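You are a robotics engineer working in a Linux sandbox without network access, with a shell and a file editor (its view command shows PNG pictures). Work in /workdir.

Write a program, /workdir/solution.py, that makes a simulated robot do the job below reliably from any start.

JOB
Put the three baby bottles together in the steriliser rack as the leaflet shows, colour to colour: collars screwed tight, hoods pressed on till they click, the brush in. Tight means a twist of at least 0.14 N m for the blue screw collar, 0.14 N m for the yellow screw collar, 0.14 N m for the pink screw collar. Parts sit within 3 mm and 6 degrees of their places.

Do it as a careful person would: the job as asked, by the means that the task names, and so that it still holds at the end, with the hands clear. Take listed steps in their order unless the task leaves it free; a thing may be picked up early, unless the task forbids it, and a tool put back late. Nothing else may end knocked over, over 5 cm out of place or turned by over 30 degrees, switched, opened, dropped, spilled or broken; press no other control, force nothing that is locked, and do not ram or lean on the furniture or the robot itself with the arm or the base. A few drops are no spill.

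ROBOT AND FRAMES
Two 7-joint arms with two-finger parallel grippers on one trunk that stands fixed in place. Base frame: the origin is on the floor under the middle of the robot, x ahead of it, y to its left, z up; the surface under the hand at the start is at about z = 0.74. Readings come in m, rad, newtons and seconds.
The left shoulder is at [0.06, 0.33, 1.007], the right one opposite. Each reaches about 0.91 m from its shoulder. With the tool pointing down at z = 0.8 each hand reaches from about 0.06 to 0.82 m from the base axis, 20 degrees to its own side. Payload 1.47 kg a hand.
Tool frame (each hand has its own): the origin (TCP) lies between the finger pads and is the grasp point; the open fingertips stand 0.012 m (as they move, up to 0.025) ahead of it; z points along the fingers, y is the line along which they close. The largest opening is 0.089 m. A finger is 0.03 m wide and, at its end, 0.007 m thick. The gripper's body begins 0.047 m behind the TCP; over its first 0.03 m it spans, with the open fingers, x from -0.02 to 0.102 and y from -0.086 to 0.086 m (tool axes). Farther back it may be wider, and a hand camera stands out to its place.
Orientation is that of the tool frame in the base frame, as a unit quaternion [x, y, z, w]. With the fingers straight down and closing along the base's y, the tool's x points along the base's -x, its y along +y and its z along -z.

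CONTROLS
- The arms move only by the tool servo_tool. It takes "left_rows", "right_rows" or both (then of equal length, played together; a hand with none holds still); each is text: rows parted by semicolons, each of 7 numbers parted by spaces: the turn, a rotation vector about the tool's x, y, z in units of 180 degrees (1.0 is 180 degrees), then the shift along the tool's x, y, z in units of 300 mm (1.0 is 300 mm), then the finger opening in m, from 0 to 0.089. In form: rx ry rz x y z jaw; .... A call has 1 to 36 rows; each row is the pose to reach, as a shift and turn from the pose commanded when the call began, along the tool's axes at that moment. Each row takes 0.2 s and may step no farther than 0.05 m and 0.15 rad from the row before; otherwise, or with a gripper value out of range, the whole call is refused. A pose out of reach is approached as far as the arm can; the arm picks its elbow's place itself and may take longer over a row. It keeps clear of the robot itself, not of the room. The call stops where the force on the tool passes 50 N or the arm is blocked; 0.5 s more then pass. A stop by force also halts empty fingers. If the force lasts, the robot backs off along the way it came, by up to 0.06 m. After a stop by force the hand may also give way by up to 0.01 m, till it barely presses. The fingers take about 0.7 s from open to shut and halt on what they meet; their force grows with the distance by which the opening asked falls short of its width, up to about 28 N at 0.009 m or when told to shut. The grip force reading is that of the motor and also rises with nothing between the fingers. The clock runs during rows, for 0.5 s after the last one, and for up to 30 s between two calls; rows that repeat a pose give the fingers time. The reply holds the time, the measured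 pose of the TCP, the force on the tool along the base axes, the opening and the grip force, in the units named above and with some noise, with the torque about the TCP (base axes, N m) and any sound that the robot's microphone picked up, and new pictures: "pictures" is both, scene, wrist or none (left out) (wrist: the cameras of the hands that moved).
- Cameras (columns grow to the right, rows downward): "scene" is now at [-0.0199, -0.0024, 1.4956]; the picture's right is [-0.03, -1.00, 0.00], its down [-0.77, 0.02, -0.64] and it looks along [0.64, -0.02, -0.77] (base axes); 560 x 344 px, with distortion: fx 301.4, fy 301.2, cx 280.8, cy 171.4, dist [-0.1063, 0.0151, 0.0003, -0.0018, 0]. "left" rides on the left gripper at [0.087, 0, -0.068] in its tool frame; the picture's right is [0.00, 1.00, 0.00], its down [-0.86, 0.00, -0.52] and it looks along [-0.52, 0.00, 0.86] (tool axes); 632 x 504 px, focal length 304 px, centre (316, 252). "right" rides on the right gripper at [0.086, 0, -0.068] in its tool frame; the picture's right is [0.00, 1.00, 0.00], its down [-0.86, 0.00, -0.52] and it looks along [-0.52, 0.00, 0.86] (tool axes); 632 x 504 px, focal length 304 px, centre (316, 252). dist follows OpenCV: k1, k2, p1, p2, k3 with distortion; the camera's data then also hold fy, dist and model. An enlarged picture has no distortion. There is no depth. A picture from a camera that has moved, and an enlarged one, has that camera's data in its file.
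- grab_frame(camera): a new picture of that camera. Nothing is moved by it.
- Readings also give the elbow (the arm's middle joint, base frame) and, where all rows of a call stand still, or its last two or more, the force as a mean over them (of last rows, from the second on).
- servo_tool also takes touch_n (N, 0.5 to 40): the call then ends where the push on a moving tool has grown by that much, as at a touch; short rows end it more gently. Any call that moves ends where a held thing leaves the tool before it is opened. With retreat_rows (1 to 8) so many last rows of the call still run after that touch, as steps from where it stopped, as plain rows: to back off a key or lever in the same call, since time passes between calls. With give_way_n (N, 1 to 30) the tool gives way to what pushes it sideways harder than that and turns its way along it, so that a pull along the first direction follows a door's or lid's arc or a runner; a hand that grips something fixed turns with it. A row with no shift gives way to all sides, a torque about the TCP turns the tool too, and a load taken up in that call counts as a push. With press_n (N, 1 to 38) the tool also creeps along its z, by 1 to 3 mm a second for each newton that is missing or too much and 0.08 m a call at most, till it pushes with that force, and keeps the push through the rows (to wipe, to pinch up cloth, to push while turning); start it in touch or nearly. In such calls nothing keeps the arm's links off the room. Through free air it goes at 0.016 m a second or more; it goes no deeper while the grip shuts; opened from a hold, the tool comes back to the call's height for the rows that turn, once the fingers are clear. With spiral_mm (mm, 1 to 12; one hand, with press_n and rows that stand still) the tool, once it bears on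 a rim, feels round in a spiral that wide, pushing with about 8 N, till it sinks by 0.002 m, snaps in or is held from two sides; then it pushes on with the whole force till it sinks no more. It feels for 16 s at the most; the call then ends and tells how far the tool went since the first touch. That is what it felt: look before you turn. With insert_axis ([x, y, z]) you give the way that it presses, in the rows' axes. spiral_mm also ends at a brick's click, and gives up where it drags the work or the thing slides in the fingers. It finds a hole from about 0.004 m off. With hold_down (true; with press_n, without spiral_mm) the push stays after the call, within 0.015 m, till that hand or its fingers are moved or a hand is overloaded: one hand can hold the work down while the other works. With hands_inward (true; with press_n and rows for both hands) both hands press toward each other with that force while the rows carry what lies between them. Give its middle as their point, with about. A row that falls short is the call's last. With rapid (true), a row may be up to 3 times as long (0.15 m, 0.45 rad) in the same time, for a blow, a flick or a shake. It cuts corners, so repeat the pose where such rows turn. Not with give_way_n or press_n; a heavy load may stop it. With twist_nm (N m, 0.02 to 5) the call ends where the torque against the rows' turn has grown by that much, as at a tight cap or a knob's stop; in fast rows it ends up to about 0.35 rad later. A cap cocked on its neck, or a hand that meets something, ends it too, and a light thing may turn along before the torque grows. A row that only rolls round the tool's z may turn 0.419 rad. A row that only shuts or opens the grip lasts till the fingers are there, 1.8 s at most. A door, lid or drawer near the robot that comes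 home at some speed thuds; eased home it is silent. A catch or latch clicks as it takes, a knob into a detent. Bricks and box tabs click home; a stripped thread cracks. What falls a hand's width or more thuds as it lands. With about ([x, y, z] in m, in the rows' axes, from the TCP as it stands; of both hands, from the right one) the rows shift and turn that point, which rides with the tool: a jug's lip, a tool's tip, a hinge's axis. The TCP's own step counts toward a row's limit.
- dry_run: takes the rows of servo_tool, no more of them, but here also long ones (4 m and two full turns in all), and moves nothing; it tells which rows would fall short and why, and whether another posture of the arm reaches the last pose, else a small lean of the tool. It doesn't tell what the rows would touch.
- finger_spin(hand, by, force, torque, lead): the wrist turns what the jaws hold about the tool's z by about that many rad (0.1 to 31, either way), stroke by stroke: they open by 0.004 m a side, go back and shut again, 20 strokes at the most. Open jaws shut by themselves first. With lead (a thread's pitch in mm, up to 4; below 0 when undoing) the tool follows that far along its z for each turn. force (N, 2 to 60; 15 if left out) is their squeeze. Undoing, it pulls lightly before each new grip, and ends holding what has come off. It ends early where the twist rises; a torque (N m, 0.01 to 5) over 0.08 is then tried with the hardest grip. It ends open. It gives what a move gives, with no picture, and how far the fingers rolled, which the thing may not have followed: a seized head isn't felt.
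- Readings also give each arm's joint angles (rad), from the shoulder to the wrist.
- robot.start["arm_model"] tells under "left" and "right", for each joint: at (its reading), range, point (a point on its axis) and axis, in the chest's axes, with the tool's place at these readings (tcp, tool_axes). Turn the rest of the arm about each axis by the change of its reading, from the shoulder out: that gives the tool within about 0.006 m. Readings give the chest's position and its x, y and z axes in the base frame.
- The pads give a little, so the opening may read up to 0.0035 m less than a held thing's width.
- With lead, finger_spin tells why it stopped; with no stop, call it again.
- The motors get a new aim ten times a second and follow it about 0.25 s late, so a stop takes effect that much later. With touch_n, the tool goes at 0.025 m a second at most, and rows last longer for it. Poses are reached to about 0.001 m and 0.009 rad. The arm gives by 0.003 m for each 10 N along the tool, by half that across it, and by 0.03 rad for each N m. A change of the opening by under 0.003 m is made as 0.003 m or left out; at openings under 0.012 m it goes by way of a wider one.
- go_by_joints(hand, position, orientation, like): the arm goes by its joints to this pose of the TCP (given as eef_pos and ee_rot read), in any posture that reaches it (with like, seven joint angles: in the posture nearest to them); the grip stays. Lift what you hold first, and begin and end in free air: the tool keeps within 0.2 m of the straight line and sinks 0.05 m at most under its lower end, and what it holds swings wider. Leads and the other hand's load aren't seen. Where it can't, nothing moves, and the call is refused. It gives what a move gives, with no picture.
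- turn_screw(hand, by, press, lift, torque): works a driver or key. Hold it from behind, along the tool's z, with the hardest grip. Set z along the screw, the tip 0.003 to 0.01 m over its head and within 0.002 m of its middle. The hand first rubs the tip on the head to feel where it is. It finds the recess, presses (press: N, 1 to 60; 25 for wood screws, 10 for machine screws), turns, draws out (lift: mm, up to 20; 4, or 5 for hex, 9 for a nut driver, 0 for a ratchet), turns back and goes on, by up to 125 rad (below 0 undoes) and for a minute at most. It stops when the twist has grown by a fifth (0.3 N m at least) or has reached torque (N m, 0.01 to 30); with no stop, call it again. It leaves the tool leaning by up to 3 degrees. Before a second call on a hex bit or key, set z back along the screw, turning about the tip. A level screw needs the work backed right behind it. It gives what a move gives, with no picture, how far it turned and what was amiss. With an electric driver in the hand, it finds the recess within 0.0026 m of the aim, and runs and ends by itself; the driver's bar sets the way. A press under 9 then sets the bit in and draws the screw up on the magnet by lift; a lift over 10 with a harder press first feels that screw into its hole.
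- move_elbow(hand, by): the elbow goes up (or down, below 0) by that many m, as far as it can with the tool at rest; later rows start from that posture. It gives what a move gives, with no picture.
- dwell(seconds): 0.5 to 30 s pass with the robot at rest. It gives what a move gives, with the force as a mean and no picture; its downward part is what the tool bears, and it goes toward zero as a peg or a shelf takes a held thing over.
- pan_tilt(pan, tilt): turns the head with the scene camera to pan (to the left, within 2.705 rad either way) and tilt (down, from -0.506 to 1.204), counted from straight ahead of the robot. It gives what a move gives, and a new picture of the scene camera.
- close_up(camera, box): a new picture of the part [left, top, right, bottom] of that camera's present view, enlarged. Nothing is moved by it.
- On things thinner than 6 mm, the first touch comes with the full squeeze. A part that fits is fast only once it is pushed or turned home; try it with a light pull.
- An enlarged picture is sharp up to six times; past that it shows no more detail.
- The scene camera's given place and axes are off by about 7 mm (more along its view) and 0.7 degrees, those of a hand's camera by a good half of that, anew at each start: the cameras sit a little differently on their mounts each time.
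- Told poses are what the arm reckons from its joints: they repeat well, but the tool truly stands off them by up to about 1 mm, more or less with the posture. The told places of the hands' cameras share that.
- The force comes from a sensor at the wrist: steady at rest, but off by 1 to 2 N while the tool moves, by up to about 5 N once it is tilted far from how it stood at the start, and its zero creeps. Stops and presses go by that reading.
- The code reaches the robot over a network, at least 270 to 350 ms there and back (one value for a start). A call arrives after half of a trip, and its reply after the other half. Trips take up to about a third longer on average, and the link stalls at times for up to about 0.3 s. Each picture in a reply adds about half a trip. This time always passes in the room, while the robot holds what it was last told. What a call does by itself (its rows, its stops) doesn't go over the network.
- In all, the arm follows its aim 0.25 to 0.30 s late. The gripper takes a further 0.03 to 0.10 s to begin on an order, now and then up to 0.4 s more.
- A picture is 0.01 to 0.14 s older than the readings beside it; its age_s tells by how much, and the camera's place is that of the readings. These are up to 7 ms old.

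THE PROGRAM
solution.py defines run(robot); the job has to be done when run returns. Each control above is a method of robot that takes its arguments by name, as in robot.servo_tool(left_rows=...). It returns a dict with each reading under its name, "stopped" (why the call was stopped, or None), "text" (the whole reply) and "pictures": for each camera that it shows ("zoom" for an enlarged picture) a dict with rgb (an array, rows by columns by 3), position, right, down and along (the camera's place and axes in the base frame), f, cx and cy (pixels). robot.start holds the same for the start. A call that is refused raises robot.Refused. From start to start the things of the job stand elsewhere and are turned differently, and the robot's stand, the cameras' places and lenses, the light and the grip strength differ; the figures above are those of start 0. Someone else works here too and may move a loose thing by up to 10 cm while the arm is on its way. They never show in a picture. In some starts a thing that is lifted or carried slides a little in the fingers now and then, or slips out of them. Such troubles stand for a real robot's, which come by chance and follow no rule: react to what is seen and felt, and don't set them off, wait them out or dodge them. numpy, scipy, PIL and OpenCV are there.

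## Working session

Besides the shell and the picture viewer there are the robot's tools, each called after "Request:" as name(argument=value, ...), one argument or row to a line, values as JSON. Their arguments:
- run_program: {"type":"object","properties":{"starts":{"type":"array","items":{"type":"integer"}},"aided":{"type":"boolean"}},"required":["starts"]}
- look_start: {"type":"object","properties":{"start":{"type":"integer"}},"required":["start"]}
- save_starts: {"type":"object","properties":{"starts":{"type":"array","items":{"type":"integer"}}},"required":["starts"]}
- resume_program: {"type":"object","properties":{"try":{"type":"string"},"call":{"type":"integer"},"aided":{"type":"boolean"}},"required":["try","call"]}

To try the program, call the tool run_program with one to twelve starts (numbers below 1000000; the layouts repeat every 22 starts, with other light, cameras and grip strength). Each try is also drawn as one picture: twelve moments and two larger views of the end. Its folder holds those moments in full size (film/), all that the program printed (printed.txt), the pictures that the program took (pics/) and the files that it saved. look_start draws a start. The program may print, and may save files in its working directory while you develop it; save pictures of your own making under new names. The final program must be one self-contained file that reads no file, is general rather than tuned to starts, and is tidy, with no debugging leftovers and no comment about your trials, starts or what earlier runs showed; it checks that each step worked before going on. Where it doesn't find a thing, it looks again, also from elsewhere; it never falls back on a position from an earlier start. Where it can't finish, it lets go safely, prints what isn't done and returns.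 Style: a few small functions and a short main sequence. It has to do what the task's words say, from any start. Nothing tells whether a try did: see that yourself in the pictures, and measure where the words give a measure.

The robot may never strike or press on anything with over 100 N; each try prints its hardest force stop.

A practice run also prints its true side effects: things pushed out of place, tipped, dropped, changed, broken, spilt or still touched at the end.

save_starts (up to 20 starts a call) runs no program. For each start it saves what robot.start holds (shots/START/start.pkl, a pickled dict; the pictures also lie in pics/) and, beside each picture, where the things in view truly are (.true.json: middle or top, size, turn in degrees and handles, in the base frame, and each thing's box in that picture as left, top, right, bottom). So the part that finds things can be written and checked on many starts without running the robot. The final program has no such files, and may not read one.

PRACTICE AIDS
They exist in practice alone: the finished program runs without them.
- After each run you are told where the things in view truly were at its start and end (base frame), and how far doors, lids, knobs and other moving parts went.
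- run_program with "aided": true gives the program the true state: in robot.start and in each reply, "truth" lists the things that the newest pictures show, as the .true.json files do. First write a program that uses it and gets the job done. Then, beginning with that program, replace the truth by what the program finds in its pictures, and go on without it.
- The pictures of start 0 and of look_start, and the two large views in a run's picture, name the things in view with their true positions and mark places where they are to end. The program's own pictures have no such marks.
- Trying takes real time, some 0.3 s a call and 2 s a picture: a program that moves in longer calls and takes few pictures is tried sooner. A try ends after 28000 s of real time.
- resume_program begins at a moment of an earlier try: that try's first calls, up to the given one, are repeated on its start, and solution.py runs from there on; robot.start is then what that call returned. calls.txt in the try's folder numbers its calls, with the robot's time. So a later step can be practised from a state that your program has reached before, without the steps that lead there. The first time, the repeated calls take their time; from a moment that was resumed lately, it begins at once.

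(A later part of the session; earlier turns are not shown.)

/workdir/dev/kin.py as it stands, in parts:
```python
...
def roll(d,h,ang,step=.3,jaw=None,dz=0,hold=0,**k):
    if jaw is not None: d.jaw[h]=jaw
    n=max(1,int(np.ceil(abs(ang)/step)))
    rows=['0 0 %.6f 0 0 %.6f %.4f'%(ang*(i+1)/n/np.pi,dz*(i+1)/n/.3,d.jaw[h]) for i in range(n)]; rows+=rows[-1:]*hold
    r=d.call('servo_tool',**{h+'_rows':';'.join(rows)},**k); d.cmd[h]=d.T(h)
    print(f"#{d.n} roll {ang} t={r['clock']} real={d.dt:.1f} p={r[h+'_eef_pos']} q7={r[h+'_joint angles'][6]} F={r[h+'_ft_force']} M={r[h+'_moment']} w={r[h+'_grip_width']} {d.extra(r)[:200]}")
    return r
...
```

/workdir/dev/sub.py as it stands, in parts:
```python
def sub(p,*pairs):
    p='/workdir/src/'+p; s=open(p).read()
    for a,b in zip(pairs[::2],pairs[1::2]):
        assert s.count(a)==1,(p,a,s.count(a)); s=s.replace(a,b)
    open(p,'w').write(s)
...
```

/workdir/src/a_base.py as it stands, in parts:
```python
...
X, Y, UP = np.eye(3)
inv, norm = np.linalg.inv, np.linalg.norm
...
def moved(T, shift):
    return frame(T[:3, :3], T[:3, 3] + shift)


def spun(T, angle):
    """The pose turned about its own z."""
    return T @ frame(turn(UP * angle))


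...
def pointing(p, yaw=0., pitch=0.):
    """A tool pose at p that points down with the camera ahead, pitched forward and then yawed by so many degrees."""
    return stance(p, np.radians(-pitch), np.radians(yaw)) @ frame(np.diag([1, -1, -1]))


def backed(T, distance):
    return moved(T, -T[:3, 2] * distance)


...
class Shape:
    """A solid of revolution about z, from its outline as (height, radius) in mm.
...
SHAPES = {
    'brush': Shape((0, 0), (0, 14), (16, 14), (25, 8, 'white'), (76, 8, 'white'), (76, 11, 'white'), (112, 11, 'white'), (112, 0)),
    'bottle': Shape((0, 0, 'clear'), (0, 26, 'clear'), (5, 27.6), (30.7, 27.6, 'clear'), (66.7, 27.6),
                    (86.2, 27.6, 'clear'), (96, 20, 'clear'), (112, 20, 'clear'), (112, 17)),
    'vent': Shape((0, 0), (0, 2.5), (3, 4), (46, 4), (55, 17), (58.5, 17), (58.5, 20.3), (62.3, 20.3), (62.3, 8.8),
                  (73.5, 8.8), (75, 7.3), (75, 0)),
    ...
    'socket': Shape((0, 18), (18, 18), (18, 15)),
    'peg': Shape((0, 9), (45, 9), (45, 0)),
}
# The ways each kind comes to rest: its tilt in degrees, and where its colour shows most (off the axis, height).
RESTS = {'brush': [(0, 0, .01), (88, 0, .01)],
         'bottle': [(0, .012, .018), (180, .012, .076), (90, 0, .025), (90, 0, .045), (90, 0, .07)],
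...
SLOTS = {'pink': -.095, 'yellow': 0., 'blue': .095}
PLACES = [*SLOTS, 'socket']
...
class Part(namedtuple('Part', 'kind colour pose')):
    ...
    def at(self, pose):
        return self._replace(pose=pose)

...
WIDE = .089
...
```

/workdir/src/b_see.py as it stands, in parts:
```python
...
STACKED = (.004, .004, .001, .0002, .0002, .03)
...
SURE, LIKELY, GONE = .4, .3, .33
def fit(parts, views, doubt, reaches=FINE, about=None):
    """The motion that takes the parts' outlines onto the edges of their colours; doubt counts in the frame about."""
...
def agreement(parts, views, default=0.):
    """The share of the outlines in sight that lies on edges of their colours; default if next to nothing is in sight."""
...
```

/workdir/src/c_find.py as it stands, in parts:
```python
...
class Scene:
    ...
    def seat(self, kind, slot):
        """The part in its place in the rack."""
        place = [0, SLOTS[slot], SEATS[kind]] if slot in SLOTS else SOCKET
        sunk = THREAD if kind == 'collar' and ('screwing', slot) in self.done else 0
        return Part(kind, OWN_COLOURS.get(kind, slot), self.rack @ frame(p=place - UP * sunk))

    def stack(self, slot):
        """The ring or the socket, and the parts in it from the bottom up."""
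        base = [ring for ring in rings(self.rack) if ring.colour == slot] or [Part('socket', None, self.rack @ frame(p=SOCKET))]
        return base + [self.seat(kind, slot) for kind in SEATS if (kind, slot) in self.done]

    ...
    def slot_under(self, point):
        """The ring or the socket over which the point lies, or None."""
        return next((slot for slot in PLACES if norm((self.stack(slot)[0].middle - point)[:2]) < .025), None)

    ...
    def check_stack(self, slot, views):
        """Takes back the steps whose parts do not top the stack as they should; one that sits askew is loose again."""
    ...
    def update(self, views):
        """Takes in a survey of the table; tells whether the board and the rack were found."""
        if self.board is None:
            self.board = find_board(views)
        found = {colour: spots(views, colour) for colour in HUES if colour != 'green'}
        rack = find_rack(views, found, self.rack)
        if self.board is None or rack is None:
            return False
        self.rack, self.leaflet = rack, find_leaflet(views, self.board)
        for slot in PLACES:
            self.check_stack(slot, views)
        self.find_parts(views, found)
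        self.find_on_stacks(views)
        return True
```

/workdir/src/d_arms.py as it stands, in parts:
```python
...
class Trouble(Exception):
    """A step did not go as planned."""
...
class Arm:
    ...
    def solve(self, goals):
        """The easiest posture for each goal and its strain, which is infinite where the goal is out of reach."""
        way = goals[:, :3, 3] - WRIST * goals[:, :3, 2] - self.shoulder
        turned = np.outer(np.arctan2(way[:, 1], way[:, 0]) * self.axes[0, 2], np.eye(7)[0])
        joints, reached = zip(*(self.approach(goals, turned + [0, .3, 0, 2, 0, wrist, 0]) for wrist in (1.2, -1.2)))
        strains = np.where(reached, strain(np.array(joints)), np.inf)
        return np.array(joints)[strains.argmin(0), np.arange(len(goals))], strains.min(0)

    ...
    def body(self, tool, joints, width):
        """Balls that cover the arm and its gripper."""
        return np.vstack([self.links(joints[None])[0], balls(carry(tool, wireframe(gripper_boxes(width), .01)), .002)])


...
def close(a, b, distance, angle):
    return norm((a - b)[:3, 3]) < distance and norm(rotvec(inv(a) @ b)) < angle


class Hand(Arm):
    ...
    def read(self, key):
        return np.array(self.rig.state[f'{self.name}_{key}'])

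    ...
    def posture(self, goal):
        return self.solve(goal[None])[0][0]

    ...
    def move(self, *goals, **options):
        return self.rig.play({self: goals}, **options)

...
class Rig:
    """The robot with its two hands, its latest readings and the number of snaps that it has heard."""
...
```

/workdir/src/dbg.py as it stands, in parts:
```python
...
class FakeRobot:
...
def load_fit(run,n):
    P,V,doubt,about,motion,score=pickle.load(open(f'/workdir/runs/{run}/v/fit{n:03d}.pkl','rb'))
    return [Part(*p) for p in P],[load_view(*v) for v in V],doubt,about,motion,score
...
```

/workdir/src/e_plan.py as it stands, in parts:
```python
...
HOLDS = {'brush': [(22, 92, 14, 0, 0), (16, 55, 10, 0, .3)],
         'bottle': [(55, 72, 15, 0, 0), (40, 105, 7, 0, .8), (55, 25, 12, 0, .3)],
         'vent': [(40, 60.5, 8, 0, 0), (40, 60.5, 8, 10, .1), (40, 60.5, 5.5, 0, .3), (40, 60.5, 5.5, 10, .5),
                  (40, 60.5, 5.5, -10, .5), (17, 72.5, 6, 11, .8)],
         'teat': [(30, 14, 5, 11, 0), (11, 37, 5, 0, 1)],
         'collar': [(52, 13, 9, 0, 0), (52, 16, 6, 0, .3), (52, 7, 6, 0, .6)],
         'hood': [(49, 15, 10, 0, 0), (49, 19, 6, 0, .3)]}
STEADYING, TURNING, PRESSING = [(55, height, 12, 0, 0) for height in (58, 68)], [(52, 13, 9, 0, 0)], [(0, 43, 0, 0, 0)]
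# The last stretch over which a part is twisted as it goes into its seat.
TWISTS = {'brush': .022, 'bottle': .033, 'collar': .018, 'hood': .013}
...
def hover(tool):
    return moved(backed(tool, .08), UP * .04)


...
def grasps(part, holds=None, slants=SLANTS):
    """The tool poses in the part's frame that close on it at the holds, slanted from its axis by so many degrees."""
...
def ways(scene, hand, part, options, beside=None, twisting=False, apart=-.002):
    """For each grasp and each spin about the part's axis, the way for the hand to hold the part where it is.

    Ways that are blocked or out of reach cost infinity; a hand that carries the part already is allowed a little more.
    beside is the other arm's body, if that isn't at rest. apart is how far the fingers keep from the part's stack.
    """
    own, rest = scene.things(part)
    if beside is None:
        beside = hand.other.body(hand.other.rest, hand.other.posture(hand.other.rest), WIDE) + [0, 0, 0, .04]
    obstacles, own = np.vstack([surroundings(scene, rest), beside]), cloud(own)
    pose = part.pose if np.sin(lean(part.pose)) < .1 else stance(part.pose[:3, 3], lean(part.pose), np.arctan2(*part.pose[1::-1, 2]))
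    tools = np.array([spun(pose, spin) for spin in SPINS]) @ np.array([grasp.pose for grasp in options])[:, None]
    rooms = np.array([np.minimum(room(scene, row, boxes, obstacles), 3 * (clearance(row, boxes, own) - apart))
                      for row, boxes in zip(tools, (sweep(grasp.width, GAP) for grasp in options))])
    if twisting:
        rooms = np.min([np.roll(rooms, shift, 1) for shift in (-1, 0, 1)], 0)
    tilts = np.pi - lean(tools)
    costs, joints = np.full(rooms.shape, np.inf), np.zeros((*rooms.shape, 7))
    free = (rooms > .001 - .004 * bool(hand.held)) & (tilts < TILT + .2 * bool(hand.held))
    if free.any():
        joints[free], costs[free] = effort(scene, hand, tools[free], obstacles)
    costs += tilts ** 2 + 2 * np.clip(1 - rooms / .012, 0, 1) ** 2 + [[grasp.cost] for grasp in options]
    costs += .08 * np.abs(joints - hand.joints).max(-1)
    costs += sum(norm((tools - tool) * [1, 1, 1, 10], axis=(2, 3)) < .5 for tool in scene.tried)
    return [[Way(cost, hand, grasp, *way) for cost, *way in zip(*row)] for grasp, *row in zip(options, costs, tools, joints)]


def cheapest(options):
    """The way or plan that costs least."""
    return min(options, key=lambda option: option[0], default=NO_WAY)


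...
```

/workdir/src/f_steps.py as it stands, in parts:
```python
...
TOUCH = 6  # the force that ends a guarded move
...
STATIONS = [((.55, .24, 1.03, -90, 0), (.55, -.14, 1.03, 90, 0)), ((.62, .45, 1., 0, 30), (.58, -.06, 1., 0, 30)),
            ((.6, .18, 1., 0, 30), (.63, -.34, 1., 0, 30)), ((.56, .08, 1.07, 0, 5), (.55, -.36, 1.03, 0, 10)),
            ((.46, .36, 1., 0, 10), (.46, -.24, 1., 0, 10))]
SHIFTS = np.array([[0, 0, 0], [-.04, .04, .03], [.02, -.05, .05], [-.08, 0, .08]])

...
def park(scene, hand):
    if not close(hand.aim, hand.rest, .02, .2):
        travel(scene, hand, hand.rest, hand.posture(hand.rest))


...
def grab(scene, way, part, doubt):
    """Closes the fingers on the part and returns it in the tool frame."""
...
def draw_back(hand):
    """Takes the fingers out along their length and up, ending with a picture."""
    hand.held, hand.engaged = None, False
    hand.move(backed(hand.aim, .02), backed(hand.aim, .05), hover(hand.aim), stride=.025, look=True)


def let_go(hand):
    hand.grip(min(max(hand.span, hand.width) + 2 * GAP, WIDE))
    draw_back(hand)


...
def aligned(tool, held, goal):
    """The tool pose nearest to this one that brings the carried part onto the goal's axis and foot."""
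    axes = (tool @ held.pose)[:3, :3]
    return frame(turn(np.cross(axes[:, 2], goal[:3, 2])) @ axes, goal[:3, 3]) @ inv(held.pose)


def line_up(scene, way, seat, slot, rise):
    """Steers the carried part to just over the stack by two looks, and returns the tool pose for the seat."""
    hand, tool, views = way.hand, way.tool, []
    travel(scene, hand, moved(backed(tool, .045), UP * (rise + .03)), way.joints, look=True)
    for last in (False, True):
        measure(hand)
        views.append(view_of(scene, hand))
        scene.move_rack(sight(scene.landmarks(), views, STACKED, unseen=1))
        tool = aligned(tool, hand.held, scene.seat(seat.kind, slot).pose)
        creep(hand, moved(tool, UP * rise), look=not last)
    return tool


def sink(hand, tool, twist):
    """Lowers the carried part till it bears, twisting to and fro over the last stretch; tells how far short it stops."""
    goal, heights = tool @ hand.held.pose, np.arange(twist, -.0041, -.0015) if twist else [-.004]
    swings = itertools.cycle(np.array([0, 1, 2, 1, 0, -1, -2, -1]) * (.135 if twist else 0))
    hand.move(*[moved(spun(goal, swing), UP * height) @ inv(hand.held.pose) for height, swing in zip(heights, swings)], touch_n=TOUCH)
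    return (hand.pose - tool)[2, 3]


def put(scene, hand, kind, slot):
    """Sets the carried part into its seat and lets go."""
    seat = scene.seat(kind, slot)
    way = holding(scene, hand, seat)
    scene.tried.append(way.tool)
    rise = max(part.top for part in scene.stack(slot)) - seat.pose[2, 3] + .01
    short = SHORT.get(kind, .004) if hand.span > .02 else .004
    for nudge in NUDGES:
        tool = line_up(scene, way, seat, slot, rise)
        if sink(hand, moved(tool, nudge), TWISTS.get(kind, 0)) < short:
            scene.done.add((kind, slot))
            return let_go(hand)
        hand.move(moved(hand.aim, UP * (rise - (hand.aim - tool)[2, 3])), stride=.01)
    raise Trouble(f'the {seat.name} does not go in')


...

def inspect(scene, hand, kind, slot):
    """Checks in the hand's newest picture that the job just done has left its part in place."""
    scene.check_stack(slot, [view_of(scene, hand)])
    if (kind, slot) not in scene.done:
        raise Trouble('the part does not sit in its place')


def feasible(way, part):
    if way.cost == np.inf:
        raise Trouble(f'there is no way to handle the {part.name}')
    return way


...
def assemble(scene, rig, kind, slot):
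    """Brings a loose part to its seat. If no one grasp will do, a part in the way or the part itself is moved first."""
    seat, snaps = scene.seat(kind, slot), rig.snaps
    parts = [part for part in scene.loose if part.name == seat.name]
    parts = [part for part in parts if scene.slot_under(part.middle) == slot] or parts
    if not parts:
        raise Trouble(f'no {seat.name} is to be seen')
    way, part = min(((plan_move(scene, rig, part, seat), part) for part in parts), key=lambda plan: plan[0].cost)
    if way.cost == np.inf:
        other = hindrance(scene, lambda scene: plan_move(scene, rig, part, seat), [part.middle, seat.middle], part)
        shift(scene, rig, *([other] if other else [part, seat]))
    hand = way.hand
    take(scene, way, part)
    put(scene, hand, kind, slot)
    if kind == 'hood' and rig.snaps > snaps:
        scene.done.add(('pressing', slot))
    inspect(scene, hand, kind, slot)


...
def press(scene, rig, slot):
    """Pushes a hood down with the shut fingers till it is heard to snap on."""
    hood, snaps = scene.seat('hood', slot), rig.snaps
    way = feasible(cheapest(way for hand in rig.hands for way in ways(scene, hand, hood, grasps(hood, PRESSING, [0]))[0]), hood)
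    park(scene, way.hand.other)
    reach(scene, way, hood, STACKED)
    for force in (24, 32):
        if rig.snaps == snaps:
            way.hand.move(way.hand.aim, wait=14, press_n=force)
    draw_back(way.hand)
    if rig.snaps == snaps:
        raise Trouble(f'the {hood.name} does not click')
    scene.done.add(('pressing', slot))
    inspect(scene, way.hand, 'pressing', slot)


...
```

View /workdir/v.png

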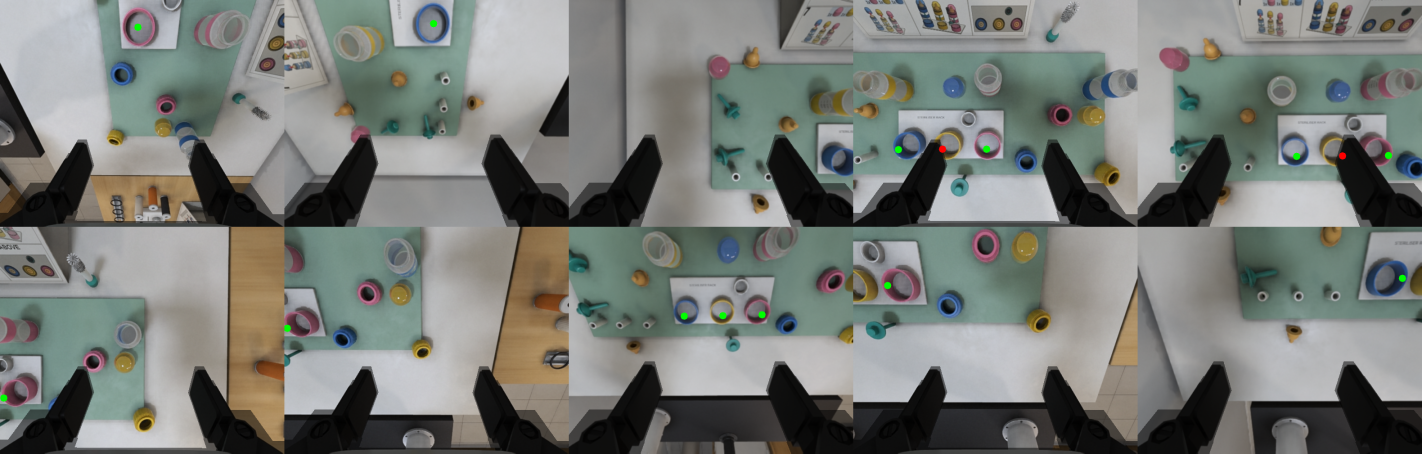

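```bash
cd /workdir && src/py <<'E'
exec(open('/workdir/dev/sub.py').read())
sub('a_base.py', """    'peg': Shape((0, 9), (45, 9), (45, 0)),
}
""", """    'peg': Shape((0, 9), (45, 9), (45, 0)),
}
SHAPES['ring'].prisms[:, 1, -1] += .01  # a seated bottle's lower band cannot be told from the ring, so it counts as hidden
""")
sub('c_find.py', """        for slot in PLACES:
            self.check_stack(slot, views)
""", """        for slot in PLACES:
            if all(self.slot_under(part.middle) != slot for part in self.loose):
                self.check_stack(slot, views)
""")
sub('e_plan.py', """    if twisting:
        rooms = np.min([np.roll(rooms, shift, 1) for shift in (-1, 0, 1)], 0)
""", "", """    costs += .08 * np.abs""", """    if twisting:
        costs = np.max([np.roll(costs, shift, 1) for shift in (-1, 0, 1)], 0)
    costs += .08 * np.abs""",
"""STEADYING, TURNING, PRESSING = [(55, height, 12, 0, 0) for height in (58, 68)], [(52, 13, 9, 0, 0)], [(0, 43, 0, 0, 0)]
""", """STEADYING = [(55, 58, 12, 0, 0), (55, 68, 12, 0, 0)]
SETTLING, TURNING, PRESSING = HOLDS['vent'][-1:], HOLDS['collar'][:1], [(0, 43, 0, 0, 0)]
""")
sub('f_steps.py', """            ((.46, .36, 1., 0, 10), (.46, -.24, 1., 0, 10))]
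""", """            ((.46, .36, 1., 0, 10), (.46, -.24, 1., 0, 10)), ((.44, .22, 1., -15, 40), (.44, -.1, 1., 15, 40))]
""", '''    """Takes the fingers out along their length and up, ending with a picture."""
    hand.held, hand.engaged = None, False
    hand.move(backed(hand.aim, .02), backed(hand.aim, .05), hover(hand.aim), stride=.025, look=True)
''', '''    """Takes the fingers back and up, or straight up if the arm is too short for that, ending with a picture."""
    hand.held, hand.engaged, goal = None, False, hover(hand.aim)
    hand.move(goal, stride=.02, look=True)
    if not close(hand.pose, goal, .03, .3):
        hand.move(moved(hand.aim, UP * .08), stride=.02, look=True)
''', '''        tool = aligned(tool, hand.held, scene.seat(seat.kind, slot).pose)
''', '''        if slot in SLOTS and agreement(scene.stack(slot)[-1:], views, 1) < GONE:
            raise Trouble(f'the {seat.name} has nothing to go onto')
        tool = aligned(tool, hand.held, scene.seat(seat.kind, slot).pose)
''', '''def sink(hand, tool, twist):
    """Lowers the carried part till it bears, twisting to and fro over the last stretch; tells how far short it stops."""
    goal, heights = tool @ hand.held.pose, np.arange(twist, -.0041, -.0015) if twist else [-.004]
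    swings = itertools.cycle(np.array([0, 1, 2, 1, 0, -1, -2, -1]) * (.135 if twist else 0))
    hand.move(*[moved(spun(goal, swing), UP * height) @ inv(hand.held.pose) for height, swing in zip(heights, swings)], touch_n=TOUCH)
''', '''def sink(hand, tool, held, twist):
    """Lowers the held part till it bears, twisting to and fro over the last stretch; tells how far short it stops."""
    goal, heights = tool @ held.pose, np.arange(twist, -.0041, -.0015) if twist else [-.004]
    swings = itertools.cycle(np.array([0, 1, 2, 1, 0, -1, -2, -1]) * (.135 if twist else 0))
    hand.move(*[moved(spun(goal, swing), UP * height) @ inv(held.pose) for height, swing in zip(heights, swings)], touch_n=TOUCH)
''', "sink(hand, moved(tool, nudge), TWISTS", "sink(hand, moved(tool, nudge), hand.held, TWISTS",
'''def inspect(scene, hand, kind, slot):''', '''def from_above(scene, rig, part, holds):
    """The best way to come straight down on a seated part, once the other hand is parked."""
    rows = [ways(scene, hand, part, grasps(part, holds, [0]), twisting=True)[0] for hand in rig.hands]
    way = feasible(cheapest(sum(rows, [])), part)
    park(scene, way.hand.other)
    return way


def settle(scene, rig, slot):
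    """Twists a vent home by its stem, since one that has dropped in may stick askew; returns the hand that did so."""
    vent = scene.seat('vent', slot)
    way = from_above(scene, rig, vent, SETTLING)
    held = grab(scene, way, vent, STACKED)
    sink(way.hand, way.hand.aim, held, .006)
    let_go(way.hand)
    return way.hand


def inspect(scene, hand, kind, slot):''',
'''    if kind == 'hood' and rig.snaps > snaps:
''', '''    if kind == 'vent':
        hand = settle(scene, rig, slot)
    if kind == 'hood' and rig.snaps > snaps:
''', '''    way = feasible(cheapest(way for hand in rig.hands for way in ways(scene, hand, hood, grasps(hood, PRESSING, [0]))[0]), hood)
    park(scene, way.hand.other)
''', '''    way = from_above(scene, rig, hood, PRESSING)
''')
E
src/py <<'E'
rig=Rig(FakeRobot(0))
for sh in SHIFTS:
    for h,p in zip(rig.hands,STATIONS[-1]):
        q,s=h.solve(pointing(p[:3]+sh,*p[3:])[None]); print(h.name,sh,q[0].round(2),s.round(2))
    B=[h.body(pointing(p[:3]+sh,*p[3:]),h.posture(pointing(p[:3]+sh,*p[3:])),WIDE) for h,p in zip(rig.hands,STATIONS[-1])]
    print('gap',(norm(B[0][:,None,:3]-B[1][:,:3],axis=2)-B[0][:,None,3]-B[1][:,3]).min(), 'trunk',[(norm(b[:,:2],axis=1)-b[:,3]).min().round(3) for b in B])
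ROWS=pickle.load(open('/workdir/dev/lineup.pkl','rb')); out={}
for name,kind,slot,a,b,rack0 in ROWS:
    Q,W,_,_,mo,_=load_fit(name,b); ring=[q for q in Q if q.kind=='ring' and q.colour==slot][0]
    for k in(1,2):
        m=fit(Q,W[:k],STACKED); top=[q.at(m@q.pose) for q in Q if norm((q.middle-ring.middle)[:2])<.02][-1]
        s=agreement([top],W[:k],1); out.setdefault((kind,k),[]).append(s)
        if s<.35: print(name,kind,slot,b,k,round(s,2))
for k,v in out.items(): print(k,np.percentile(v,[0,5,20,50,95]).round(2))
E
```

```text
left [0. 0. 0.] [ 0.28 -0.7   0.01  2.86 -0.03  0.29  0.05] [0.94]
right [0. 0. 0.] [ 0.47 -0.47  0.09  2.67 -0.52  0.31  0.75] [0.6]
gap 0.15893277466147582 trunk [np.float64(0.243), np.float64(0.219)]
left [-0.04  0.04  0.03] [ 0.2  -1.   -0.01  2.9   0.08  0.54 -0.13] [0.81]
right [-0.04  0.04  0.03] [ 0.68 -0.54  0.07  2.61 -0.58  0.51  0.92] [0.31]
gap 0.15893277466147587 trunk [np.float64(0.262), np.float64(0.199)]
left [ 0.02 -0.05  0.05] [ 0.37 -0.61  0.03  2.65 -0.18  0.42  0.27] [0.31]
right [ 0.02 -0.05  0.05] [ 0.41 -0.58  0.03  2.62 -0.25  0.42  0.37] [0.26]
gap 0.15893277466147585 trunk [np.float64(0.239), np.float64(0.236)]
left [-0.08  0.    0.08] [ 0.38 -1.14  0.01  2.81 -0.1   0.78  0.18] [0.62]
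right [-0.08  0.    0.08] [ 0.73 -0.81  0.06  2.64 -0.43  0.73  0.75] [0.35]
gap 0.15893277466147582 trunk [np.float64(0.238), np.float64(0.184)]
046_start44 vent blue 160 1 0.16
046_start44 vent blue 160 2 0.16
('vent', 1) [0.16 0.75 1.   1.   1.  ]
('vent', 2) [0.16 0.46 0.6  0.8  1.  ]
('teat', 1) [0.56 0.77 0.85 0.93 0.99]
('teat', 2) [0.46 0.64 0.73 0.86 0.97]
('collar', 1) [0.41 0.51 0.58 0.69 0.87]
('collar', 2) [0.44 0.5  0.57 0.67 0.86]
('hood', 1) [0.61 0.64 0.75 0.8  0.94]
('hood', 2) [0.62 0.66 0.75 0.79 0.9 ]
```

```bash
cd /workdir; ls; wc -l src/*.py; cat src/build; ls dev
```

```text
dev
fits
leaf.png
m0.png
m1.png
pics
runs
shots
sm
solution.py
src
start0
t2
t3
tr
v.png
v2.png
  224 src/a_base.py
  226 src/b_see.py
  242 src/c_find.py
  201 src/d_arms.py
   79 src/dbg.py
  218 src/e_plan.py
  393 src/f_steps.py
   90 src/spy.py
 1673 total
#!/bin/bash
# build            -> clean solution.py ;  build dev [python lines] -> with the dev harness
cd /workdir; python3 - "$@" <<'P'
import glob,sys
s='\n\n\n'.join(open(f).read().strip('\n') for f in sorted(glob.glob('src/[a-z]_*.py')))+'\n'
if len(sys.argv)>1: s+='\n'+'\n'.join(sys.argv[2:])+'\n'+open('src/spy.py').read()
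compile(s,'solution.py','exec'); open('solution.py','w').write(s); print(s.count('\n'),'lines')
P
ba.py
base.py
calib.py
dbg.py
e1.py
e2.py
e3.py
e4.py
e5.py
e6.py
e_swing.py
e_swing2.py
e_swing3.py
e_swing4.py
e_swing5.py
fingfit.py
kin.py
lineup.pkl
lineup.py
lineup2.py
lineup_out.pkl
mock.py
mont.py
py
resid.py
scene0.pkl
scene1.pkl
scene10.pkl
scene12.pkl
scene13.pkl
scene15.pkl
scene18.pkl
scene19.pkl
scene2.pkl
scene21.pkl
scene3.pkl
scene5.pkl
sub.py
surveys.py
t_drop.py
t_plan.py
t_refused.py
t_seated.py
t_survey.py
vents.py
vis.py
```

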